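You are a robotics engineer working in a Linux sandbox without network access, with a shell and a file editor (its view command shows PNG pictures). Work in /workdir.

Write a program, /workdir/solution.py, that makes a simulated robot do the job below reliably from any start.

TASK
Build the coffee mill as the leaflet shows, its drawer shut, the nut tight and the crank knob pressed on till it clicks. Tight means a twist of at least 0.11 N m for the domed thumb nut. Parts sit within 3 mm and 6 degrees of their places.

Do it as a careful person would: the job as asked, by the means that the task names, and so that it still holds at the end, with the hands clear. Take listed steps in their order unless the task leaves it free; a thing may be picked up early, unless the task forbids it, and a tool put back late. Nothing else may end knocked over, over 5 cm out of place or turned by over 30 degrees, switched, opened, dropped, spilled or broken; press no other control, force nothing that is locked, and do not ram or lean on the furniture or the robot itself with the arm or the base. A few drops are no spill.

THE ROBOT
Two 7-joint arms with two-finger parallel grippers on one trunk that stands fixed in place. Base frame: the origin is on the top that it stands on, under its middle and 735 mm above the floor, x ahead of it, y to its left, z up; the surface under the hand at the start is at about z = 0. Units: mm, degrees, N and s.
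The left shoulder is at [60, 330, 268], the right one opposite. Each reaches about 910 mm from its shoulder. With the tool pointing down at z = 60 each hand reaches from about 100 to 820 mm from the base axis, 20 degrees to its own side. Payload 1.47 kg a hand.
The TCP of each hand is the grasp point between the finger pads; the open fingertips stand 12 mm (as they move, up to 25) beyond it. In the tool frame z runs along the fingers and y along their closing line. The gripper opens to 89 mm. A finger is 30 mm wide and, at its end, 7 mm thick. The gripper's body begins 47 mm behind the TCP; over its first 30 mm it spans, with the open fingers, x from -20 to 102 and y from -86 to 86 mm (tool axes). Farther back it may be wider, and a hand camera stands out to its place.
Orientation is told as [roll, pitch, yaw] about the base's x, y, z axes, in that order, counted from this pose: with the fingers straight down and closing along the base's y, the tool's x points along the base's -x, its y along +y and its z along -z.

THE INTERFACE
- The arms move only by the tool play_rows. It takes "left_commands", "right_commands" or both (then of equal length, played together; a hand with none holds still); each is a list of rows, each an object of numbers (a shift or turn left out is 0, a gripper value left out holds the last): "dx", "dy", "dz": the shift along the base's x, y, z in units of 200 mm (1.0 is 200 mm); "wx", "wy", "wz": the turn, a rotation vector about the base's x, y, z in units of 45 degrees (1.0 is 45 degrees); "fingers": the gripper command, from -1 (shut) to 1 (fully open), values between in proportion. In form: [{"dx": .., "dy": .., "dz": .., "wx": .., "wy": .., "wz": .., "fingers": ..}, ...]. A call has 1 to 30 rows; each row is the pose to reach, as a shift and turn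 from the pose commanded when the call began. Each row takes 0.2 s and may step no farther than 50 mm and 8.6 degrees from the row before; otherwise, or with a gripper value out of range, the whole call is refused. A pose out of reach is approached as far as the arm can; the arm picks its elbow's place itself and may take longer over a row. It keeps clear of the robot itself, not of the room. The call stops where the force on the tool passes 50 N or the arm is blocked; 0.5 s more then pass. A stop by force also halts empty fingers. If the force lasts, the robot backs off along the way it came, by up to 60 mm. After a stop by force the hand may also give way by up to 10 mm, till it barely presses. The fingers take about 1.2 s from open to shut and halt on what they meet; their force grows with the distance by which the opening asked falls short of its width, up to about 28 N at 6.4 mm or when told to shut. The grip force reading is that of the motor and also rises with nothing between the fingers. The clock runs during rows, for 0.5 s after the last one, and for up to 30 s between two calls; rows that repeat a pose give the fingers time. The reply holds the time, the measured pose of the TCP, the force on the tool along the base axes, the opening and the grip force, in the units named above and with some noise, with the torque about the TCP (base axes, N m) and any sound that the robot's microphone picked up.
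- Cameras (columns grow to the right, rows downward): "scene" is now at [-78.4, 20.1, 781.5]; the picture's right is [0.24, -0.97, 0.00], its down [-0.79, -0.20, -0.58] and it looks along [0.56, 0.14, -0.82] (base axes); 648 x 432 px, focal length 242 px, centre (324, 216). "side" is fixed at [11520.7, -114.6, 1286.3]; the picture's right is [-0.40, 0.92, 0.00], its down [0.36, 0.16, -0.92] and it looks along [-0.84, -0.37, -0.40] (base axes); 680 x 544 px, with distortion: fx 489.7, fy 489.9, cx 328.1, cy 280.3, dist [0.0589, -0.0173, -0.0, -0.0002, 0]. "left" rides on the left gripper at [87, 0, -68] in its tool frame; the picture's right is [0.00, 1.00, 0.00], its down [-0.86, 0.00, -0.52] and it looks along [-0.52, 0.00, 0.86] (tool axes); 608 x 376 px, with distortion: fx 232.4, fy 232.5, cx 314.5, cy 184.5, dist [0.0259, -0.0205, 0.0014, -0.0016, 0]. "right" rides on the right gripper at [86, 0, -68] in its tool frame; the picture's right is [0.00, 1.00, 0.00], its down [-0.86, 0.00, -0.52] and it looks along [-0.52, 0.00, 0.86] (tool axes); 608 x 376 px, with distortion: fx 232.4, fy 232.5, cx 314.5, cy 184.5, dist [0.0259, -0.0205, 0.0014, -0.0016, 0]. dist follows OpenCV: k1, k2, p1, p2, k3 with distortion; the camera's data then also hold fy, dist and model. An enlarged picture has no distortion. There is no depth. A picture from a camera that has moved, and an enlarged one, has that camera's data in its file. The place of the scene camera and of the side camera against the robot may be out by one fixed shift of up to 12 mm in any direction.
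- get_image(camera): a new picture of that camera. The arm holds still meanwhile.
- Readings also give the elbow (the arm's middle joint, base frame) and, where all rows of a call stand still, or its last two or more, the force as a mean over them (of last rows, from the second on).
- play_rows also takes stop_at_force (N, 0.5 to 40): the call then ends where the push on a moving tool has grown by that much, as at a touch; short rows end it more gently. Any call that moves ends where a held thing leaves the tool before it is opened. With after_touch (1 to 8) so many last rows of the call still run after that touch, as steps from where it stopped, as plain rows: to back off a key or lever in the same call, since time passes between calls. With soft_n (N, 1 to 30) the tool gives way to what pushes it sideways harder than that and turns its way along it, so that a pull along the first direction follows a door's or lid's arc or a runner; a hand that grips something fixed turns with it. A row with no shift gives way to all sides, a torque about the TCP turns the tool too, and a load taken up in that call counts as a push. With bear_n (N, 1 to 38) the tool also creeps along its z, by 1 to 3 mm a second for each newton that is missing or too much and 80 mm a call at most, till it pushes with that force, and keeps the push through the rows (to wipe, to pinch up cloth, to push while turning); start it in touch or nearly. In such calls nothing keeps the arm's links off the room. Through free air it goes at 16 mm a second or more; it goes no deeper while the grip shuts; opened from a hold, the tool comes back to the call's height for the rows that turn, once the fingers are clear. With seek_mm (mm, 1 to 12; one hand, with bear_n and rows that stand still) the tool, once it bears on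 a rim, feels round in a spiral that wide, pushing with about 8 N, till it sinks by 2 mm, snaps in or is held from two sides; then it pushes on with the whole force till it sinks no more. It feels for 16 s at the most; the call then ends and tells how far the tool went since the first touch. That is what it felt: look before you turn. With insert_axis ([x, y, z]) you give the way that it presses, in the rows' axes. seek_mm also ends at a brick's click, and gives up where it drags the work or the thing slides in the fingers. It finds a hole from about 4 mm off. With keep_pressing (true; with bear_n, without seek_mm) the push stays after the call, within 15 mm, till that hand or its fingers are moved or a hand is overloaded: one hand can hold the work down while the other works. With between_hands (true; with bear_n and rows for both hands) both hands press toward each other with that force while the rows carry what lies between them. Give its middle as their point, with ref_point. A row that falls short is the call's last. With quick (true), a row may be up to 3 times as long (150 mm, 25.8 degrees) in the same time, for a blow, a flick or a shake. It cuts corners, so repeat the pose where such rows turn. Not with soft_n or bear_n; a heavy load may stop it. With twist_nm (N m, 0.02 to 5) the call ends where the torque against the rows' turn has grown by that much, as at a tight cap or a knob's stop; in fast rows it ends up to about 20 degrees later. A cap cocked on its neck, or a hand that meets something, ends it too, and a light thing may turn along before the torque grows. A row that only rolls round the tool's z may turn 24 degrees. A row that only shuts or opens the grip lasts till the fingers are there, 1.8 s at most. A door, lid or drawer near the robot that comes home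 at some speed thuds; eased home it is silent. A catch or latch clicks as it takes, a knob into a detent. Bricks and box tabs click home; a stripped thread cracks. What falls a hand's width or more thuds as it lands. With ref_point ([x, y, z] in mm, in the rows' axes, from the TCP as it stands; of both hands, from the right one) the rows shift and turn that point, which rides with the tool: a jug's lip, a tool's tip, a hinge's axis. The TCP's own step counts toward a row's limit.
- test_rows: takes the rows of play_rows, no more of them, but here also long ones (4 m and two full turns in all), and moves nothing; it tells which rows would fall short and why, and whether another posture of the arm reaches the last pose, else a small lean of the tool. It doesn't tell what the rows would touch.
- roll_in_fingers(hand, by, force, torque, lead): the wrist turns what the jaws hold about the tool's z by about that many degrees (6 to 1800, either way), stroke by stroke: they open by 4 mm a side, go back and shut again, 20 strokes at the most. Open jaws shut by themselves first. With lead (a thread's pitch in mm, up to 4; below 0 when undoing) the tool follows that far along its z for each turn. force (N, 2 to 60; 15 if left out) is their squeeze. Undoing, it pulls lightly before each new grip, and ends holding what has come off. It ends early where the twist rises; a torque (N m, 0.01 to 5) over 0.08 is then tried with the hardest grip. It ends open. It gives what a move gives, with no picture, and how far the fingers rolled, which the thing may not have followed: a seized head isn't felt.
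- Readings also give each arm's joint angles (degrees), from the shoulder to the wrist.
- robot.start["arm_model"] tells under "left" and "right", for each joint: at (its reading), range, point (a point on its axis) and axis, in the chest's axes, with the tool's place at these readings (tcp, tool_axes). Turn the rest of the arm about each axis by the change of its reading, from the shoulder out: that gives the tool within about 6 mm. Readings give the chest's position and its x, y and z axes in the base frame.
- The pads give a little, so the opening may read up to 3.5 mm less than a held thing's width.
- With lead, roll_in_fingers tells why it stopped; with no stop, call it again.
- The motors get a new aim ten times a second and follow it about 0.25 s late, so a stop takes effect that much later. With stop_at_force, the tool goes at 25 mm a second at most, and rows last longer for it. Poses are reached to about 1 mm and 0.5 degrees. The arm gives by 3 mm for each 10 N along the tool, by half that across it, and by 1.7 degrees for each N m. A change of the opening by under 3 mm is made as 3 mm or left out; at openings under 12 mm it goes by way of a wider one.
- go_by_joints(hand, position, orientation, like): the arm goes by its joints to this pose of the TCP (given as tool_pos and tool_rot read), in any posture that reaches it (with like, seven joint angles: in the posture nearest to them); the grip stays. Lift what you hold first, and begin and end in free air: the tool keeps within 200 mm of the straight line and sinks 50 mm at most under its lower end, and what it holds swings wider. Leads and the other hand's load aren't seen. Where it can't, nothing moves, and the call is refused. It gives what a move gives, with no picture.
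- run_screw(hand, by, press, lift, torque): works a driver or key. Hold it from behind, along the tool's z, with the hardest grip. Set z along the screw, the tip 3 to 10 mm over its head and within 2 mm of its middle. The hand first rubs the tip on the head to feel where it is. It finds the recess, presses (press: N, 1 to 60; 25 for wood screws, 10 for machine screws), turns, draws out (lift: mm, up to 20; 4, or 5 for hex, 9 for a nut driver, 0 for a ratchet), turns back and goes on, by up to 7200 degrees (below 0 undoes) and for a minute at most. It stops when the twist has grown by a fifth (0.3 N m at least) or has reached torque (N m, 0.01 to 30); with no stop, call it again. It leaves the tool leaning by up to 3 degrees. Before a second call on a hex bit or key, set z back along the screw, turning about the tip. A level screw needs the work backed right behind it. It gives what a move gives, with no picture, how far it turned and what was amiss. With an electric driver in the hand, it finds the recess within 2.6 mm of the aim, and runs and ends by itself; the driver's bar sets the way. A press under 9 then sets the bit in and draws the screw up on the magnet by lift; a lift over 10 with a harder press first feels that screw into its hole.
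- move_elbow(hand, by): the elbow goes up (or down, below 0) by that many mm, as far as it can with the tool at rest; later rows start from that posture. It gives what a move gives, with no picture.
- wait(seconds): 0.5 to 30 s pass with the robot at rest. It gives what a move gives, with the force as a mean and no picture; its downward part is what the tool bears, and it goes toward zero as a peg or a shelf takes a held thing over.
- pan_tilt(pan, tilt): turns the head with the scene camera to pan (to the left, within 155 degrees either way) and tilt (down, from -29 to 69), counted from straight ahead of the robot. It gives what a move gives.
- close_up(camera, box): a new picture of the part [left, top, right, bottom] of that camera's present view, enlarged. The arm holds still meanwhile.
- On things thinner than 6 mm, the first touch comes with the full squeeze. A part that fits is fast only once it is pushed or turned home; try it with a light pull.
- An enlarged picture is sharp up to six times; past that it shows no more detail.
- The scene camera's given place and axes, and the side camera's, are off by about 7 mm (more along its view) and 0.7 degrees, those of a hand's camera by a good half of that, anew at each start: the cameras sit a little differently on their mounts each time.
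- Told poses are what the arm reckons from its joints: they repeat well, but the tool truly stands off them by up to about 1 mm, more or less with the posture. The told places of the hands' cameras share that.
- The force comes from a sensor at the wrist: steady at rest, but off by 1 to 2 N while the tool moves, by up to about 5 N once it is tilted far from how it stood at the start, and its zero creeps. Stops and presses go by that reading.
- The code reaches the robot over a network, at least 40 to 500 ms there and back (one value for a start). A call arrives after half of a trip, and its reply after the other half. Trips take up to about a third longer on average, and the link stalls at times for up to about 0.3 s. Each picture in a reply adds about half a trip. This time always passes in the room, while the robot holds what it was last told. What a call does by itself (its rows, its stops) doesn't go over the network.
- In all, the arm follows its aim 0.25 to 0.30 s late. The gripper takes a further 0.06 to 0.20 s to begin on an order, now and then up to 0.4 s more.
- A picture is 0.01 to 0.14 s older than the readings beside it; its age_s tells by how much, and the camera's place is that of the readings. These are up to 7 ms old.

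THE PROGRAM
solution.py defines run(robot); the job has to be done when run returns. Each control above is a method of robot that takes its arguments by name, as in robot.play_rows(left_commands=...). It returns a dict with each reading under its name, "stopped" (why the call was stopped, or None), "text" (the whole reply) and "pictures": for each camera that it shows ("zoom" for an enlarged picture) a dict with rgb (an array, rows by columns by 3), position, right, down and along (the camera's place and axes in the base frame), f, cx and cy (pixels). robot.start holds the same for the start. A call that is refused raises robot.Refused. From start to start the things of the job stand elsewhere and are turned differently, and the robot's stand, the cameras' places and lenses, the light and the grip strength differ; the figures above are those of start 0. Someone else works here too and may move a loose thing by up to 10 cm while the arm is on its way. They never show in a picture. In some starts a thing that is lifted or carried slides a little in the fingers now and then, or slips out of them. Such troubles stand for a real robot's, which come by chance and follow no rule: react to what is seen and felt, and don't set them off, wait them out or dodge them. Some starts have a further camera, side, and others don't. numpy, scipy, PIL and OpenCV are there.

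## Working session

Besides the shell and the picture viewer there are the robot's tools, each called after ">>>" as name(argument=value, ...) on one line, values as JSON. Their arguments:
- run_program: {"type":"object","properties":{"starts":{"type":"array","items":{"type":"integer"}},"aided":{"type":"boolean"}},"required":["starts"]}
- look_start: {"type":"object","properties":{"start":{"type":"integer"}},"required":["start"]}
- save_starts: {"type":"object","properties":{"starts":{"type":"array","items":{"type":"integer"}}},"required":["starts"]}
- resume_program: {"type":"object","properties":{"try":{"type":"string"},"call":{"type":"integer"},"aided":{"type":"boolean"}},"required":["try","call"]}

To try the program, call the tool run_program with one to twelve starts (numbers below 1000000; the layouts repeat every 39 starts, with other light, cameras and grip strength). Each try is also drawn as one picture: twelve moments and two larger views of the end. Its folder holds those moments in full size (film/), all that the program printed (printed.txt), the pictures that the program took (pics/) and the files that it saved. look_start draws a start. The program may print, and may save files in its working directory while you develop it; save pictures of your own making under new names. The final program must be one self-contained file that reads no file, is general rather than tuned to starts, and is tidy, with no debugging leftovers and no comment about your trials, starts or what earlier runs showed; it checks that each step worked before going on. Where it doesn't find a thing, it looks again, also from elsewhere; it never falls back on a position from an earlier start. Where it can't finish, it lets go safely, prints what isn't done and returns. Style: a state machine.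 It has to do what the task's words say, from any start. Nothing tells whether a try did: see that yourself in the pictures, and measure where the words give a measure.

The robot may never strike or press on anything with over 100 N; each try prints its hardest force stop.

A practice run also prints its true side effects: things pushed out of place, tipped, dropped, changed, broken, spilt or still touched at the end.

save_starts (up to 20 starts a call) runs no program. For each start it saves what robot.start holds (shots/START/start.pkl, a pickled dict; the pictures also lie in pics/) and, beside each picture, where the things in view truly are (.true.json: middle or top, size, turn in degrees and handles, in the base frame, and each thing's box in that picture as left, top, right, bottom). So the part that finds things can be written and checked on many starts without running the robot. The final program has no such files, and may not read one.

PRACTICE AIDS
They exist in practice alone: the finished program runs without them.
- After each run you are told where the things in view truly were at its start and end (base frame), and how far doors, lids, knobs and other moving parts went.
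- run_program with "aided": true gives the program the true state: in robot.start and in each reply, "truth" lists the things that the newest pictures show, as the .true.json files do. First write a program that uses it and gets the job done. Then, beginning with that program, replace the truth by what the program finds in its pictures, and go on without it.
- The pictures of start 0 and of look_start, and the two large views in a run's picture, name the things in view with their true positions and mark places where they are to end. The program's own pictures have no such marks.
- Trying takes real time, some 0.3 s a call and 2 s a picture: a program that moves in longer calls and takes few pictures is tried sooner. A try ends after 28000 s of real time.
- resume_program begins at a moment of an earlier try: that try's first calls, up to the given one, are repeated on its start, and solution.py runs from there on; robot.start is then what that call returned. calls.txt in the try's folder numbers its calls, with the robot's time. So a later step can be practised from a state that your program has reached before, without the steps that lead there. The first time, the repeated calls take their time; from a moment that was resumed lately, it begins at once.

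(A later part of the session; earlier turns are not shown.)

```bash
cd /workdir; cat src/h_look.py src/d_kit.py
```

```text
# ---------------------------------------------------------------- the hand camera

VIEW_HEIGHT, VIEW_SIZE = 420.0, 460.0
FLOORS = (BOARD_HEIGHT, 0.0, BOARD_HEIGHT + CASE_HEIGHT)
SEARCH_ORDER = ('hopper', 'lid', 'drawer', 'crank', 'setting ring', 'knob', 'ring burr', 'cone', 'nut')
LANDMARKS = {'case': np.array([(29 * x, 28 * y, CASE_HEIGHT + 1) for x, y in grid(range(-2, 3), range(-2, 3)) if 2 in (abs(x), abs(y))]),
             'spindle': grid((-4, 4), (-4, 4), (93, 100, 107)), 'crank': grid((-4, 4), (-4, 4), (10, 17, 24)) + CRANK_ARM * X}


def middle_of(name, pose):
    return carry(pose, SHAPES[name].middle)


def ways_to_lie(name, attitudes):
    part = PARTS[name]
    yaws = np.arange(0, 360, min(15, 330 / part.shape.radius))
    return [spun(yaw * Z) @ attitude for attitude in attitudes
            for yaw in (yaws[:1] if part.is_round and abs(attitude[2, 2]) > 0.999 else yaws)]


class Eye:
    """Finds and measures things with the camera on a hand."""

    def __init__(self, hand):
        self.hand, self.bench, self.mount = hand, hand.bench, CAMERA_IN_TOOL
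        self.is_calibrated = False
        self.lens = hand.robot.start['pictures'][hand.side]

    def screens(self, but=()):
        hand = self.hand
        things = {**self.bench, **({hand.load: hand.pose @ hand.load_pose} if hand.load else {})}
        return [(gripper_screen(hand.gap), hand.pose)] + [
            (SHAPES[name], pose) for name, pose in things.items() if name not in (*GROUND, *but)]

    def shoot(self, point, size, but=()):
        """An enlarged picture, `size` high, round the point. All known things but the named ones may hide others."""
        self.hand.rest()
        pose, limits = self.hand.pose @ self.mount, np.array(self.lens['rgb'].shape[1::-1])
        local = carry(inverse(pose), point)
        half = np.clip(self.lens['f'] * size / 2 / max(local[2], 1) / limits[1], 1 / 12, 1 / 2) * limits
        centre = np.clip(self.lens['f'] * local[:2] / max(local[2], 1) + (self.lens['cx'], self.lens['cy']), half, limits - half)
        box = np.r_[np.floor(centre - half), np.ceil(centre + half)].clip(0, np.tile(limits, 2))
        reply = self.hand.robot.close_up(camera=self.hand.side, box=box.astype(int).tolist())
        return Picture(reply['pictures']['zoom'], pose, self.screens(but))

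    def calibrate(self):
        """Finds how the camera sits on the hand, from the fingertips in its picture; tells whether that was clear."""
        self.hand.grip(42)
        picture = self.shoot(carry(self.hand.pose, (finger_reach(42) - 10) * Z), 60)
        picture.pose, picture.screens = CAMERA_IN_TOOL, []
        shifts = square(11, 1.2, 18) @ CAMERA_IN_TOOL[:3, :3].T
        pose, agreement = seek(picture, Shape(*fingertips(self.hand.gap)), [np.eye(4)], shifts, (5, 5, 5, 0.4, 0.4, 0.4), CAMERA_IN_TOOL)
        if agreement > 0.6:
            self.mount, self.is_calibrated = inverse(pose) @ CAMERA_IN_TOOL, True
        return self.is_calibrated

    def sees_case(self):
        """Whether enough of the case's top is in view to measure it."""
        view = Picture(self.lens, self.hand.pose @ self.mount, self.screens(['case']))
        return view.shows(carry(self.bench['case'], LANDMARKS['case'])).mean() > 0.3

    def case(self, reach, turn):
        """The case's pose, sought this far and this many degrees from where it was, and its agreement."""
        pose = self.bench['case']
        picture = self.shoot(carry(pose, CASE_HEIGHT * Z), 150 + 2 * reach, ['case'])
        poses = [pose @ spun(yaw * Z) for yaw in np.arange(-turn, turn + 1, 2)]
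        pose, agreement = seek(picture, CASE_TOP, poses, square(reach, 1.2), (3, 3, 1.5, 0.05, 0.05, 3))
        return resting(SHAPES['case'], spun(heading(pose[:3, 0]) * Z), middle_of('case', pose), BOARD_HEIGHT), agreement

    def spindle(self, pose, reach):
        """The pose of the standing spindle, which leans a little and may be turned any way, and its agreement."""
        top = pose @ frame(SPINDLE_TIP - 12 * Z)
        picture = self.shoot(top[:3, 3], 36 + 2 * reach, ['spindle'])
        poses = [pose @ spun(yaw * Z) for yaw in range(0, 90, 15)]
        return seek(picture, SHAPES['spindle'], poses, square(reach, 0.5), (2, 2, 0.05, 1, 1, 10), top)

    def crank(self, pose, turn, may_sag):
        """The crank's pose on the spindle, sought this many degrees either way, and its agreement."""
        picture = self.shoot(carry(pose, (40, 0, 8)), 110 + turn, ['crank'])
        sags = PARTS['crank'].seat.sags[::2] if may_sag else [np.eye(4)]
        poses = [pose @ spun(yaw * Z) @ sag for yaw in np.arange(-turn, turn + 1, 1.5) for sag in sags]
        return seek(picture, SHAPES['crank'], poses, square(7, 1), (3, 3, 0.2, 1.5, 1.5, 3), pose)

    def load(self):
        """The pose of the held part in the tool frame, and its agreement. It may droop, or have slid down."""
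        hand, part = self.hand, PARTS[self.hand.load]
        pose, pads = hand.pose @ hand.load_pose, carry(hand.pose, (finger_reach(hand.gap) - 5) * Z)
        picture = self.shoot(middle_of(hand.load, pose) - 6 * Z, 2 * part.shape.radius + 26, [hand.load])
        across, ray = hand.pose[:3, 1], unit(pads - picture.pose[:3, 3])
        about = placed(hand.pose @ spun(np.degrees(np.arcsin(ray @ hand.pose[:3, 0])) * Y), pads)
        droops, found = (0, -4, 4, -9, 9, -15, 15), []
        for slides, turns, along, play, droop, doubt in (([0], [0], about[:3, 0], part.play, part.droop, 0),
                                                         ([0], droops, about[:3, 0], 2, 3, 0.12 - part.droop / 25),
                                                         (range(4, 40, 6), droops, Z, 2, 3, 0.12)):
            poses = [turned_about(shifted(pose, -slide * Z), pads, turn * across) for slide in slides for turn in turns]
            shifts = grid(play * np.linspace(-1.5, 1.5, 13), (-0.6, 0, 0.6)) @ [along, across]
            fitted, agreement = seek(picture, part.shape, poses, shifts, (play, 0.5, 0.02, part.wobble, droop, part.wobble), about)
            found.append((inverse(hand.pose) @ fitted, agreement - doubt))
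        return max(found, key=lambda entry: entry[1])

    def seated(self, name, home):
        """The pose of a part on its way into this home, and its agreement."""
        seat, shape = PARTS[name].seat, SHAPES[name]
        picture = self.shoot(middle_of(name, home @ frame(55 * seat.is_level * seat.back)), 2 * shape.radius + 40, [name])
        shifts = (grid(np.arange(-2, 2.1), np.arange(-2, 2.1), [0])[:, [0, 2, 1] if seat.is_level else [0, 1, 2]][:, None]
                  + np.arange(-1, seat.entry + 3)[:, None] * seat.back).reshape(-1, 3)
        poses = [home @ spun(yaw * Z) @ sag for yaw in (range(-12, 13, 2) if name == 'crank' else [0]) for sag in seat.sags]
        return seek(picture, shape, poses, shifts @ home[:3, :3].T, (1.5, 1.5, 1.5, 2, 2, 2))

    def loose(self, name, pose, reach):
        """The pose of a part that lies about there, and its agreement."""
        part, middle = PARTS[name], middle_of(name, pose)
        picture = self.shoot(middle, 2 * (part.shape.radius + reach) + 6, [name])
        if part.is_mirror:
            return seek_mirror(picture, part.shape, pose, reach)
        upright = part.is_round and abs(pose[2, 2]) > 0.999
        poses = [turned_about(pose, middle, yaw * Z) for yaw in ([0] if upright else np.arange(-4, 5) * min(5, 110 / part.shape.radius))]
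        pose, agreement = seek(picture, part.shape, poses, square(reach, 1), LYING)
        leaning = fit(part.shape, pose, picture, LEANING, reaches=(4, 3, 2, 1.5, 1, 0.6, 0.4))
        return max((pose, agreement), (leaning, picture.agreement(part.shape, leaning) - 0.1), key=lambda entry: entry[1])

    def overview(self, point):
        self.hand.face(point, VIEW_HEIGHT, -Z)
        return self.shoot(point, VIEW_SIZE)

    def candidates(self, picture, name, attitudes, board_only=False):
        """Where the part may lie in this picture, the likeliest first."""
        part, board, found = PARTS[name], self.bench['board'], []
        spots = grid(np.arange(-600, 600, 3), np.arange(-500, 400, 3), [0])
        on_board = box_distance(spots[:, :2], BOARD_HALF) < 10
        areas = carry(board, spots[on_board]), carry(board, spots[~on_board]), carry(self.bench['case'], square(57, 3) + CASE_HEIGHT * Z)
        for places, floor in zip(areas, FLOORS[:1] if board_only else FLOORS):
            places = places[picture.contains(picture.project(places)), :2]
            if len(places):
                found += search(picture, part, ways_to_lie(name, attitudes), places, floor)
        return sorted(found, key=lambda entry: -entry[0])

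    def survey(self, pictures):
        """Enters the parts that the pictures show, the plain ones first. Gives the likeliest place of each."""
        places = {}
        for least, names in ((0.56, SEARCH_ORDER[:-1]), (0.47, SEARCH_ORDER)):
            for name in (name for name in names if name not in self.bench):
                score, pose = self.best_in(pictures, name)
                places[name] = middle_of(name, pose)
                if score > least:
                    self.bench[name] = pose
                    for picture in pictures:
                        picture.screens.append((SHAPES[name], pose))
        return places

    def best_in(self, pictures, name):
        """The score and the pose of the best match for a part that lies as usual."""
        part, scored = PARTS[name], [(0.0, self.bench['case'])]
        found = [(match, pose, picture) for picture in pictures for match, pose in self.candidates(picture, name, part.attitudes[:1], True)]
        for match, pose, picture in sorted(found, key=lambda entry: -entry[0])[:4]:
            pose = pose if part.is_mirror else fit(part.shape, pose, picture, LYING, reaches=(2, 1.5, 1))
            scored.append((match * (picture.agreement(part.shape, pose) + 0.3 * part.is_mirror), pose))
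        return max(scored, key=lambda entry: entry[0])

    def likeliest(self, name, candidates):
        """Measures the candidates; gives the one that explains most edges and lies free of other things, and its agreement."""
        shape, best, most = SHAPES[name], (None, 0.0), 0.0
        for pose, agreement in (self.loose(name, pose, 5) for match, pose in candidates if match > 0.4):
            _, runs = shape.outline(carry(inverse(pose) @ self.hand.pose, self.mount[:3, 3]))
            evidence = (agreement - 0.4) * norm(runs).sum()
            if evidence > most and self.bench.room(carry(pose, shape.skin), 0.0) > -7:
                best, most = (pose, agreement), evidence
        return best

    def find(self, name, point, may_lean):
        """Looks round the point for a part in any attitude, then from close by. Gives its pose and agreement."""
        part = PARTS[name]
        attitudes = part.attitudes + may_lean * part.leanings
        pose, agreement = self.likeliest(name, self.candidates(self.overview(point), name, attitudes[:1] if part.is_mirror else attitudes)[:4])
        if agreement < 0.5:
            return None, 0.0
        middle, lowest = middle_of(name, pose), carry(pose, part.shape.corners)[:, 2].min()
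        floor = min(FLOORS, key=lambda floor: abs(floor - lowest))
        self.hand.face(middle, 170 + part.shape.radius, unit((middle - self.hand.chain.shoulder) * (1, 1, 0)) - 2 * Z)
        picture, places = self.shoot(middle, 2 * part.shape.radius + 50), (middle + square(16, 2))[:, :2]
        return self.likeliest(name, [found for attitude in attitudes
                                     for found in search(picture, part, ways_to_lie(name, [attitude]), places, floor, 1)])

    def share_in_view(self, tools, name):
        """How much of a guide the camera sees past the hand and its load, from each tool pose."""
        hand, marks = self.hand, carry(self.bench[name], LANDMARKS[name])
        view = Picture(self.lens, self.mount, [(gripper_screen(hand.gap), np.eye(4)), (SHAPES[hand.load], hand.load_pose)])
        return view.shows(carry(inverse(tools), marks).reshape(-1, 3)).reshape(len(tools), -1).mean(1)


# ---------------------------------------------------------------- the kit

BOARD_HALF = np.array([384.0, 274.0])
BOARD_HEIGHT = 9.0
CASE_HEIGHT = 98.0
CRANK_ARM = 78.1
SPINDLE_TIP = np.array([0, 0, 109.0])
PIN_TIP = np.array([CRANK_ARM, 0, 25])
DOME_CENTRE, DOME_RADIUS = np.array([0, 0, 9.6]), 11.4
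DRAWER_KNOB = np.array([0, -25.6, 25])

ON_BOARD = {'board': np.eye(4), 'rim': np.eye(4), 'easel': frame((0, 75, 0)), 'stand': frame((-160, 0, 0)), 'rests': frame((266.5, -140, 0)),
            'case': frame((0, -45, 0)), 'spindle': frame((-160, 0, 18))}
CASE_TOP = Shape(Block((-60, 60), (-58, 58), (90.4, 98)), Turned([(20.6, 98), (20.62, 98), (20.62, 98.02), (20.6, 98.02)]))
FIXTURES = {
    'table': Shape(Block((0, 1300), (-800, 800), (-50, 0)), spacing=2000),
    'board': Shape(Block((-390, 390), (-280, 280), (-BOARD_HEIGHT, 0)), spacing=2000),
    'rim': Shape(*(Block(xs, ys, (-BOARD_HEIGHT, 0.4), side) for xs, ys in (((384, 390), (-280, 280)), ((-384, 384), (274, 280)))
                   for side in over(Z, 0, 180)), spacing=2000),
    'easel': Shape(Block((-212, 212), (0, 60), (0, 300), spun(-27 * X)), Block((-212, 212), (60, 195), (0, 200)), spacing=50),
    'stand': Shape(*(Block((-20, 4.5), (4.5, 20), (0, 18), side) for side in over(Z, 0, 90, 180, 270))),
    'rests': Shape(*(Block((x - 4, x + 4), (-20, 20), (0, 8)) for x in (-39, 39))),
    'case': Shape(*CASE_TOP.solids, Block((-61.5, 61.5), (-53, 59.5), (0, 10)), Block((-54, 54), (-52, 52), (56, 90.4)),
                  Block((-54, -30.25), (-52, 52), (10, 56)), Block((30.25, 54), (-52, 52), (10, 56)),
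                  Block((-30.25, 30.25), (44, 52), (10, 56))),
    'finished mill': Shape(Turned([(0, 0), (50, 0), (50, 160), (20, 205), (0, 205)], sides=8), spacing=2000),
    'other hand': Shape(Block((-70, 115), (-70, 70), (-310, -35)), Block((-16, 16), (-35, 35), (-35, 25)), spacing=2000),
}
GROUND = ('table', 'board')


@dataclass
class Hold:
    """Where the pads may meet a part: y of the pose is their closing line, z their usual way in. The fingertips go
    `depth` beyond that point. The hand may tilt about the closing line within `tilts`, and meet the point at one of the
    `offsets` from the pads' middle. A hold that is not firm only serves to move the part about."""
    at: tuple
    width: float
    depth: float
    yaw: float = 0.0
    roll: float = 0.0
    cost: float = 0.0
    tilts: tuple = (0, 180)
    offsets: tuple = (0, -6, 6, -11, 11)
    is_firm: bool = True

    @property
    def pose(self):
        return placed(pointing_down(self.yaw, 0, self.roll), self.at)


@dataclass
class Seat:
    """A part's place in the case's frame. The other figures are distances from there, back along the way in: where it
    arrives, where it first meets its guide, between which it may be let go, and within which it is past all that could
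    catch it. A `centred` part sets the loose spindle upright on its way. `sag` is a point of the part and the turn about
    it by which it may tip once let go."""
    pose: np.ndarray
    guide: str
    arrive: float
    entry: float
    let_go: tuple = (0.0, 0.0)
    past: float = 5.0
    lift_cost: float = 0.25
    centred: bool = False
    is_level: bool = False
    sag: tuple = None

    @property
    def back(self):
        return -Y if self.is_level else Z

    @property
    def sags(self):
        return [np.eye(4)] + [turned_about(np.eye(4), self.sag[0], share * self.sag[1]) for share in (0.5, 1) if self.sag]


@dataclass
class Part:
    """`attitudes` are the turns, from upright, in which it can lie, the usual one first. `play`, `droop` and `wobble` tell
    how far it is usually off in the fingers: in mm along the pads, and in degrees about their closing line and toward a pad.
    `clarity` is the agreement with a picture that it has at the least when its pose is right."""
    shape: Shape
    tone: str
    seat: Seat
    holds: list
    attitudes: list
    is_round: bool = True
    is_mirror: bool = False
    play: float = 2.0
    droop: float = 0.15
    wobble: float = 0.02
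    clarity: float = 0.7

    @property
    def leanings(self):
        """The turns in which it may lean on something."""
        return over(Y, 25, 50, 70, 115, 140) if self.is_round else over(X, 30, 60, -30, -60) + over(Y, 30, 60, -30, -60)


PARTS = {
    'drawer': Part(
        Shape(Block((-29.4, -25.9), (0, 94), (0, 43)), Block((25.9, 29.4), (0, 94), (0, 43)),
              Block((-25.9, 25.9), (0, 3.5), (0, 43)), Block((-25.9, 25.9), (90.5, 94), (0, 43)),
              Block((-25.9, 25.9), (3.5, 90.5), (0, 3.5)), Block((-35.8, 35.8), (-6, 0), (0, 49.5)),
              Turned([(0, 6), (4.2, 6), (4.2, 14), (8.8, 18), (8.8, 25.6), (0, 25.6)], frame((0, 0, 25), 90 * X), 16)),
        'warm', Seat(frame((0, -52, 11.8)), 'case', 115, 94, (48, 69), lift_cost=0.5, is_level=True, sag=((0, 80, 0), 6 * X)),
        [Hold((0, y, 31), 59, 8, yaw, cost=cost) for yaw in (90, 270) for y, cost in ((27, 0), (45, 6))]
        + [Hold((x, -3, 47), 6, 3, yaw, cost=40, tilts=(30, 60), offsets=(0,), is_firm=False) for x in (-33.5, 33.5) for yaw in (0, 180)],
        over(Y, 0, 90, -90, 180), is_round=False, play=0.05, droop=0.05, clarity=0.5),
    'spindle': Part(
        Shape(Turned([(0, -16), (4, -16), (4, 0), (11, 0), (11, 3), (5, 3), (5, 91), (0, 91)], sides=24),
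              Block((-3.2, 3.2), (-3.2, 3.2), (91, 99)), Turned([(0, 99), (3, 99), (3, 108), (2, 109), (0, 109)], sides=16)),
        'steel', Seat(frame((0, 0, 78)), 'case', 58, 16),
        [Hold((0, 0, 78), 10, 9), Hold((0, 0, 55), 10, 5, cost=2)], over(Y, 94.4, 0), droop=1, clarity=0.6),
    'cone': Part(
        Shape(Turned([(5.5, 0), (13.5, 0), (9, 25), (5.5, 25)])),
        'dark', Seat(frame((0, 0, 81)), 'spindle', 124, 106, (6, 34), centred=True),
        [Hold((0, 0, 17), 22, 4, tilts=(0, 20)), Hold((0, 0, 11), 25.5, 7, cost=8, tilts=(30, 50), offsets=(-11, 11)),
         Hold((0, 0, 8), 26, 5, cost=8, tilts=(70, 180))], over(Y, 0, 100.2, 180), wobble=1),
    'ring burr': Part(
        Shape(Turned([(15.5, 0), (20, 0), (20, 29.4), (19.4, 30), (14.2, 30)])),
        'dark', Seat(frame((0, 0, 78)), 'case', 127, 20, (0, 14)),
        [Hold((0, 0, 24), 40, 4), Hold((0, 0, 15), 40, 5, cost=2)], over(Y, 0, 90, 180)),
    'hopper': Part(
        Shape(Turned([(20.8, 0), (25, 0), (25, 11), (34.4, 18.3), (44.5, 33.5), (45.8, 44), (42.7, 44), (41.3, 34.5),
                      (32, 20.5), (20.8, 12)], sides=48)),
        'warm', Seat(frame((0, 0, 98)), 'case', 110, 10),
        [Hold((0, 43, 39), 5.5, 4, yaw, roll) for yaw, roll in ((0, -6), (180, 6))]
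        + [Hold((0, 0, 5), 50, 4, cost=10, tilts=(110, 180), is_firm=False)], over(Y, 0, 59.8, 180), droop=3, wobble=4),
    'lid': Part(
        Shape(Turned([(5.6, 0), (41, 0), (41, 5.5), (46.4, 5.5), (46.4, 8.6), (13.1, 14.7), (13.1, 24), (5.6, 24)], sides=48)),
        'warm', Seat(frame((0, 0, 136.5)), 'spindle', 70, 50.5, past=3, centred=True),
        [Hold((0, 0, 20.5), 26.2, 4)], over(Y, 0, 180, 160)),
    'setting ring': Part(
        Shape(Turned([(5.6, 0), (17, 0), (17, 7.3), (16.1, 8.2), (5.6, 8.2)])),
        'warm', Seat(frame((0, 0, 160.5)), 'spindle', 46, 26.5), [Hold((0, 0, 5.5), 34, 3.2)], over(Y, 0, 90)),
    'crank': Part(
        Shape(Block((-11, -3.7), (-11, 11), (0, 8)), Block((3.7, 11), (-11, 11), (0, 8)),
              Block((-3.7, 3.7), (-11, -3.7), (0, 8)), Block((-3.7, 3.7), (3.7, 11), (0, 8)), Block((11, 70), (-5.7, 5.7), (0, 8)),
              Turned([(0, 0), (10, 0), (10, 8), (3.5, 8), (3.5, 25), (0, 25)], frame((CRANK_ARM, 0, 0)), 24)),
        'warm', Seat(frame((0, 0, 169)), 'spindle', 38, 18, sag=((9, 0, 0), 10 * Y)),
        [Hold((x, 0, 5.5), width, 3.2, yaw, cost=cost) for yaw in (0, 180) for x, width, cost in ((0, 22, 0), (34, 11.4, 8))]
        + [Hold((CRANK_ARM, 0, 17), 7, 5, yaw, cost=20, is_firm=False) for yaw in range(0, 360, 30)],
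        over(X, 0, 30, -30, 90, -90), is_round=False, droop=3, clarity=0.8),
    'nut': Part(
        Shape(Turned([(0, 10), (4, 10), (4, 0), (11.2, 0), (11.2, 12), (9.5, 16), (5.3, 19), (0, 20)])),
        'steel', Seat(frame((0, 0, 183)), 'spindle', 22, 4, past=2.5), [Hold((0, 0, 9), 22.4, 5)], over(Y, 0, 88, 180), is_mirror=True, clarity=0.6),
    'knob': Part(
        Shape(Turned([(3.6, 0), (8.65, 0), (8.65, 5.6), (13.1, 19.5), (13.6, 26.2), (10.1, 35), (0.01, 35), (0.01, 18), (3.6, 18)])),
        'red', Seat(frame((CRANK_ARM, 0, 178.5)), 'crank', 32, 15.5, past=8), [Hold((0, 0, 23), 27, 8)], over(Y, 77.4, 0, 180), droop=2, wobble=3),
}
SHAPES = {**FIXTURES, **{name: part.shape for name, part in PARTS.items()}}
```

```bash
cd /workdir; cat src/g_grasp.py src/e_plan.py
```

```text
# ---------------------------------------------------------------- grasps

FINE_SPINS = np.array(over(Z, *np.arange(0, 360, 7.5)))
SPINS = FINE_SPINS[::2]
BLOCKED = 100.0


@dataclass
class Grasps:
    """Tool poses in a part's frame, each with the part's width there, the opening on the way in, and a cost."""
    poses: np.ndarray
    widths: np.ndarray
    openings: np.ndarray
    costs: np.ndarray

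    def __getitem__(self, chosen):
        return Grasps(self.poses[chosen], self.widths[chosen], self.openings[chosen], self.costs[chosen])


def slanted_holds(shape):
    """Holds for a small round part that lies on its side, at a slant to its axis or along it."""
    for roll in (-70, -20, 20, 70, 90):
        across = spun(roll * X)[:3, 1]
        extent = (shape.corners - shape.middle) @ across
        yield Hold(shape.middle + across * (extent.max() + extent.min()) / 2, np.ptp(extent), 7, roll=roll, cost=20, is_firm=False)


@cache
def grasps(name, firmly):
    """All the ways to take the part in which the hand touches it with the pads only."""
    part, found = PARTS[name], []
    holds = part.holds + (list(slanted_holds(part.shape)) if name in ('cone', 'ring burr', 'knob') else [])
    for held in holds:
        for tilt, offset, shallower, spare in itertools.product(range(-180, 180, 10), held.offsets, (0, 3), (20, 10)):
            if held.depth - shallower >= 2 and held.tilts[0] <= abs(tilt) <= held.tilts[1] and (held.is_firm or not firmly):
                pose = held.pose @ spun(tilt * Y) @ frame((offset, 0, held.depth - shallower - finger_reach(held.width)))
                cost = held.cost + (offset / 5) ** 2 + 1.5 * shallower + 0.4 * (20 - spare)
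                found.append((pose, held.width, min(held.width + spare, FULL_GAP - 1), cost))
    found, alone = Grasps(*map(np.array, zip(*found))), Bench({name: np.eye(4)})
    for error in ((2, 0, 0), (-2, 0, 0), (2.5, 0, -4), (-2.5, 0, -4)):
        found = found[alone.room(*hand_balls(found.poses @ frame(error), found.widths + 5)) > -0.5]
    for back in (0, 15, 30):
        found = found[alone.room(*hand_balls(found.poses @ frame(-back * Z), found.openings)) > 1]
    return found


@dataclass
class Plan:
    """Take `name` at `origin` with the tool at `grasp` in its frame, and let it go at `place`: on the mill, or aside."""
    name: str
    origin: np.ndarray
    grasp: np.ndarray
    width: float
    opening: float
    place: np.ndarray
    lift: float
    blockers: list
    is_final: bool
    setbacks: int = 0


class Planner:
    """Finds a grasp that suits both where a part lies and where it is to go. It shuns the tool poses in `failed`."""

    def __init__(self, hand, built):
        self.hand, self.bench, self.built = hand, hand.bench, built
        self.failed = []

    def loose(self, name):
        return [other for other in PARTS if other in self.bench and other != name and other not in self.built]

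    def access_room(self, tools, held, names):
        """The hand's clearance as it comes in open and shuts, or opens and leaves."""
        stages = [(tools, held.widths)] + [(tools @ frame(-back * Z), held.openings) for back in (0, 15, 35, STAND_OFF)]
        return np.min([self.hand.hand_room(poses, gaps, names) for poses, gaps in stages], 0)

    def access_cost(self, name, tools, held):
        slant = from_vertical(tools[:, :3, :3] @ (CAMERA_IN_TOOL[:3, 3] - 20 * Z))
        cost = held.costs + (from_vertical(-tools[:, :3, 2]) / 22) ** 2 + (np.maximum(slant - 45, 0) / 8) ** 2
        for tool in self.failed:
            closing, slope = (np.degrees(np.arccos(np.abs(tools[:, :3, axis] @ tool[:3, axis]).clip(0, 1))) for axis in (1, 2))
            cost += 30 * (norm(tools[:, :3, 3] - tool[:3, 3]) + closing + 0.4 * slope < 25)
        fixed = self.bench.keys() - {name, *GROUND, *self.loose(name)}
        checks = [lambda i: np.where(self.hand.hand_room(tools[i], held.widths[i], GROUND) > 1, 0, np.inf),
                  lambda i: np.where(self.hand.hand_room(tools[i], held.openings[i], GROUND) > 1, 0, np.inf),
                  lambda i: tightness(self.access_room(tools[i], held[i], fixed), 1.0, np.inf),
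                  lambda i: self.hand.strain(tools[i]),
                  lambda i: self.hand.strain(tools[i] @ frame(-STAND_OFF * Z)) / 2,
                  lambda i: tightness(self.access_room(tools[i], held[i], self.loose(name)), 2.0, BLOCKED)]
        for check in checks:
            alive = np.isfinite(cost)
            if alive.any():
                cost[alive] += check(alive)
        return cost

    def picks(self, name, firmly):
        """The grasps that the arm can make where the part lies, each at its best turn round the part's axis, and that turn."""
        found, pose = grasps(name, firmly), self.bench[name]
        spins = FINE_SPINS if PARTS[name].is_round else SPINS[:1]
        tools = pose @ spins @ found.poses[:, None]
        steep = (tools[..., 2, 2] < -0.5) & (np.abs(tools[..., 2, 1]) < (0.25 if PARTS[name].is_round else 0.6))
        cost = np.full(steep.shape, np.inf)
        cost[steep] = self.access_cost(name, tools[steep], found[np.nonzero(steep)[0]])
        alive = np.isfinite(cost)
        if alive.any():
            eyes = (tools[alive] @ frame(-STAND_OFF * Z) @ CAMERA_IN_TOOL)[:, :3, 3]
            sight = self.bench.sight(eyes, carry(pose, SHAPES[name].middle), self.bench.keys() - {name, *GROUND})
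            cost[alive] += 2 * np.maximum(10 - sight, 0)
        best = [i for i in np.argsort(cost.min(1)) if alive[i].any()][:150]
        return Grasps(found.poses, found.widths, found.openings, cost.min(1))[best], spins[cost.argmin(1)][best]

    def plan(self, name, places, lifts, costs, is_final):
        """The cheapest plan that ends at one of the places, or None."""
        found, spins = self.picks(name, is_final)
        best, least = None, np.inf
        for first in range(0, len(spins), 10):
            if found.costs[first] < least:
                some, where = grid(np.arange(first, min(first + 10, len(spins))), np.arange(len(places))).T
                total = self.access_cost(name, places[where] @ found.poses[some], found[some]) + costs[where]
                if total.min() < least:
                    best, least = (some[total.argmin()], where[total.argmin()]), total.min()
        if best is None:
            return None
        held, spin, place = found[[best[0]]], spins[best[0]], places[best[1]]
        tools = np.array([self.bench[name] @ spin, place]) @ held.poses[0]
        blockers = [other for other in self.loose(name)
                    if self.access_room(tools, held, [other]).min() < 2 or self.lies_on(other, name)]
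        return Plan(name, self.bench[name], spin @ held.poses[0], held.widths[0], held.openings[0], place @ inverse(spin), lifts[best[1]],
                    blockers, is_final)

    def cut_off(self):
        """The loose parts that the arm could hardly reach past the finished mill."""
        self.bench['finished mill'] = self.bench['case']
        far = [name for name in self.loose('spindle') if norm((middle_of(name, self.bench[name]) - self.hand.chain.shoulder)[:2]) > 740]
        names = [name for name in far if not (self.picks(name, False)[0].costs % BLOCKED < 60).any()]
        del self.bench['finished mill']
        return names

    def lies_on(self, upper, name):
        skin = carry(self.bench[name], SHAPES[name].skin)
        return self.bench.room(skin + 6 * Z, 0.0, [upper]) < min(self.bench.room(skin, 0.0, [upper]), 0) - 1.5

    def drawer_lane(self):
        seat = PARTS['drawer'].seat
        return carry(self.bench['case'] @ seat.pose, grid(np.linspace(-24, 24, 5), np.arange(-seat.arrive - 30, -10, 12), [10]))

    def to_mill(self, name, home):
        """The plan to bring the part to its home, or to as near as it may be let go."""
        seat, spins = PARTS[name].seat, SPINS if PARTS[name].is_round else SPINS[:1]
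        lifts = np.arange(seat.let_go[0], seat.let_go[1] + 1, 7)
        places = np.array([home @ frame(lift * seat.back) @ spin for spin in spins for lift in lifts])
        lifts = np.tile(lifts, len(spins))
        plan = self.plan(name, places, lifts, seat.lift_cost * (lifts - lifts[0]), True)
        if plan and name == 'drawer':
            plan.blockers += [other for other in self.loose(name) if self.bench.room(self.drawer_lane(), 20.0, [other]) < 0]
        if plan and name == 'spindle':
            plan.blockers += self.cut_off()
        return plan

    def free_spots(self, name):
        """Spots on the board with room all round the part, within easy reach and near to where it is."""
        shape = SHAPES[name]
        spots = carry(self.bench['board'], grid(np.arange(-320, 321, 20), np.arange(-220, 21, 20), [10]))
        room = np.min([SHAPES[other].distance(carry(inverse(self.bench[other]), spots))
                       for other in self.bench.keys() - set(GROUND)], 0) - norm(shape.half[:2])
        if 'drawer' not in self.built:
            room = np.minimum(room, norm(spots[:, None] - self.drawer_lane()).min(1) - norm(shape.half[:2]) - 15)
        cost = 4 * np.maximum(45 - room, 0) + np.abs(norm((spots - self.hand.chain.shoulder)[:, :2]) - 470) / 2
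        cost += norm(spots - self.bench.get(name, self.hand.pose)[:3, 3]) / 3
        return spots[np.argsort(cost)[:2]]

    def places_aside(self, name):
        """Free poses on the board, and what they cost: the usual attitude least."""
        part = PARTS[name]
        places = [resting(part.shape, spin @ attitude, spot, BOARD_HEIGHT)
                  for spot in self.free_spots(name) for attitude in part.attitudes for spin in SPINS[::2]]
        return np.array(places), np.array([0.5 * norm(turn_between(part.attitudes[0], attitude))
                                           for _ in range(2) for attitude in part.attitudes for _ in SPINS[::2]])

    def aside(self, name):
        places, costs = self.places_aside(name)
        return self.plan(name, places, np.zeros(len(places)), costs, False)


# ---------------------------------------------------------------- free ways

AMPLE_ROOM = 45.0
STAND_OFF = 65.0


def tightness(room, least, penalty):
    return np.where(room > least, np.maximum(10 - room, 0) ** 2 / 8, penalty)


class Bench(dict):
    """The poses of the things that are known to stand on the table, by name."""

    def room(self, centres, radii, names=None):
        """The distance from each set of balls to the nearest of the named things, or of all."""
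        radii = np.broadcast_to(radii, centres.shape[:-1])
        room = np.full(radii.shape, AMPLE_ROOM)
        for name in self.keys() if names is None else self.keys() & set(names):
            shape, local = SHAPES[name], carry(inverse(self[name]), centres)
            near = box_distance(local - shape.middle, shape.half) - radii < room
            room[near] = np.minimum(room[near], shape.distance(local[near]) - radii[near])
        return room.min(-1)

    def sight(self, eyes, point, names=None):
        """How far the lines from the eyes to the point pass from the things."""
        return self.room(eyes[:, None] + np.linspace(0, 0.88, 30)[:, None] * (point - eyes)[:, None], 0.0, names)


def cheapest_way(cost, start, end):
    """The cells of the cheapest way across a grid, after the first; none if it is barred."""
    cell = np.arange(cost.size).reshape(cost.shape)
    pairs = ((cell[:-1], cell[1:], 1.0), (cell[:, :-1], cell[:, 1:], 0.8),
             (cell[:-1, :-1], cell[1:, 1:], 1.3), (cell[:-1, 1:], cell[1:, :-1], 1.3))
    first, second = (np.concatenate([pair[i].ravel() for pair in pairs]) for i in (0, 1))
    lengths = np.concatenate([np.full(pair[0].size, pair[2]) for pair in pairs])
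    graph = sparse.csr_matrix((lengths * (cost.flat[first] + cost.flat[second]), (first, second)), (cost.size,) * 2)
    total, before = sparse.csgraph.dijkstra(graph, False, cell[end], return_predecessors=True)
    way = [cell[start]]
    while np.isfinite(total[way[-1]]) and way[-1] != cell[end]:
        way.append(before[way[-1]])
    return way[1:]


class Hand(Arm):
    """An arm that finds its way among the things."""

    def __init__(self, robot, side, bench):
        super().__init__(robot, side)
        self.bench = bench

    def hand_room(self, poses, gaps, names=None):
        return self.bench.room(*hand_balls(poses, gaps), names)

    def arm_room(self, joints, reached):
        _, points, axes = self.chain.forward(joints)
        elbow, wrist, flange = points[:, 3], points[:, 4], points[:, 6]
        forearm = axes[:, 4] * ((elbow - wrist) * axes[:, 4]).sum(1, keepdims=True)
        centres = [wrist + share * forearm for share in np.linspace(0, 1, 8)] + [elbow, flange, flange + 60 * axes[:, 6]]
        room = self.bench.room(np.stack(centres, 1), 58.0)
        return np.where(reached & (self.chain.slack(joints) > 4), room, -np.inf)

    def strain(self, poses):
        """What it costs the arm to reach each pose; infinite where it cannot."""
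        joints, reached = self.chain.upright(poses)
        room, slack = self.arm_room(joints, reached), self.chain.slack(joints)
        cost = np.maximum(25 - slack, 0) ** 2 / 20 + np.maximum(30 - room, 0) / 3 + np.abs(joints[:, 6]) / 60
        return np.where(room > 5, cost, np.inf)

    def toll(self, joints, reached=True):
        """What passing through each posture costs. A load is kept low and over the board, where a fall does least harm."""
        poses = self.chain.forward(joints)[0]
        room = np.minimum(self.hand_room(poses, self.gap), self.arm_room(joints, reached))
        wanted, risk = 40, 0
        if self.load:
            room = np.minimum(room, self.bench.room(carry(poses @ self.load_pose, SHAPES[self.load].skin), 3.0))
            beyond = box_distance(carry(inverse(self.bench['board']), poses[:, :3, 3])[:, :2], BOARD_HALF - 60)
            wanted, risk = 22, poses[:, 2, 3] / 40 * (1 + np.maximum(beyond, 0) / 20)
        return np.where(room > 0, 1 + risk + np.maximum(wanted - room, 0) ** 2 / 4, np.inf)

    def route(self, origin, target):
        """The postures along a free way to the target, found among all heights over the direct swing."""
        (first, last), _ = self.chain.upright(np.array([origin, target]))
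        fine = self.chain.forward(np.linspace(first, last, 21))[0]
        count = 20 * max(norm(np.diff(fine[:, :2, 3], axis=0)).max() / 28, norm(turn_between(fine[:-1], fine[1:])).max() / 7.5)
        swing = np.linspace(first, last, int(count) + 2)
        ends = origin[2, 3], target[2, 3]
        levels = np.union1d(np.arange(min(ends), max(*ends, 440) + 1, 20), ends)
        poses = np.repeat(self.chain.forward(swing)[0], len(levels), 0)
        poses[:, 2, 3] = np.tile(levels, len(swing))
        joints, reached = self.chain.solve(poses, np.repeat(swing, len(levels), 0))
        toll = self.toll(joints, reached).reshape(len(swing), -1)
        start, end = (0, np.searchsorted(levels, ends[0])), (-1, np.searchsorted(levels, ends[1]))
        toll[start] = toll[end] = 1
        return joints[cheapest_way(toll, start, end)]

    def follow(self, way, target):
        """Goes along the way in as few joint moves as are no worse than it."""
        tolls = self.toll(way)
        while len(way):
            for count in range(len(way), 0, -1):
                short = self.toll(np.linspace(self.joints, way[count - 1], 2 * count + 1)[2:])
                if count == 1 or short.max() <= 1.3 * tolls[:count].max() + 2 and short.mean() <= 1.15 * tolls[:count].mean() + 1:
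                    break
            poses = list(self.chain.forward(way[:count])[0])
            if count == len(way):
                poses[-1] = target
            if self.distance_to(poses[-1]) < 60:
                self.move(poses[-1], step=25)
            else:
                try:
                    self.swing(poses[-1], way[count - 1])
                except Refused:
                    self.move(*poses)
            way, tolls = way[count:], tolls[count:]

    def travel(self, *choices):
        """Goes to the first of the poses to which there is a free way; if it is hemmed in, it first steps aside."""
        steps = [-self.goal[:3, 2]] + [spin[:3, 0] + 0.2 * Z for spin in over(Z, *range(0, 360, 45))]
        lanes = [np.array(line(self.goal, shifted(self.goal, 80 * step), 10)) for step in steps]
        tolls = np.array([self.toll(*self.chain.upright(lane)).sum() for lane in lanes])
        for lane in [[]] + [list(lanes[i]) for i in np.argsort(tolls)[:3] if np.isfinite(tolls[i])]:
            for target in choices:
                way = self.route([self.goal, *lane][-1], target)
                if len(way):
                    self.play(lane)
                    return self.follow(way, target)
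        raise Trouble('no free way was found')

    def face(self, point, distance, direction):
        """Goes to where the camera sees the point from that far, looking along the direction as nearly as it can."""
        poses = np.array([pointing_down(yaw, tilt) for yaw in range(0, 360, 15) for tilt in range(-50, 91, 10)])
        in_tool = CAMERA_IN_TOOL[:3, 3] + distance * np.array([-np.sin(0.3), 0, np.cos(0.3)])
        poses[:, :3, 3] = point - poses[:, :3, :3] @ in_tool
        eyes = (poses @ CAMERA_IN_TOOL)[:, :3, 3]
        cost = 60 * norm(unit(point - eyes) - unit(np.array(direction, float))) + 3 * self.strain(poses)
        cost += 3 * np.maximum(12 - self.bench.sight(eyes, point, ['easel']), 0)
        cost[self.hand_room(poses, self.gap) < 25] = np.inf
        self.travel(*(poses[i] for i in np.argsort(cost)[:8] if np.isfinite(cost[i])))

    def choose(self, poses, gaps, names=None, costs=0.0):
        """The pose that is easiest to reach and keeps the hand clear of the named things, also at the stand-off."""
        costs = costs + self.strain(poses) + self.strain(poses @ frame(-STAND_OFF * Z)) / 2
        for back in (0, STAND_OFF / 2, STAND_OFF):
            costs += tightness(self.hand_room(poses @ frame(-back * Z), gaps, names), 1.0, np.inf)
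        if not np.isfinite(costs).any():
            raise Trouble('there is no room for the hand')
        return poses[costs.argmin()]

    def lifted(self, pose):
        """The lowest tool pose straight above this one where the load is clear of things, or as clear as the hand allows."""
        poses = np.array([shifted(pose, height * Z) for height in range(20, 160, 10)])
        room = self.bench.room(carry(poses @ self.load_pose, SHAPES[self.load].skin), 0.0)
        is_free = np.cumprod((self.hand_room(poses, self.gap) > 1) & (room > -3))
        return poses[np.argmax(np.where(is_free, np.minimum(room, 8), -np.inf))]

    def park(self):
        """Goes up and out to its own side, where it hides nothing."""
        outward = np.sign(self.chain.shoulder[1])
        pose = placed(pointing_down(180 + 20 * outward), self.chain.shoulder + (300, 110 * outward, 150))
        if 'case' in self.bench:
            self.travel(pose)
        else:
            self.move(placed(self.goal, np.r_[self.goal[:2, 3], max(self.goal[2, 3], 400)]))
            self.swing(pose, self.chain.upright(pose[None])[0][0])
```

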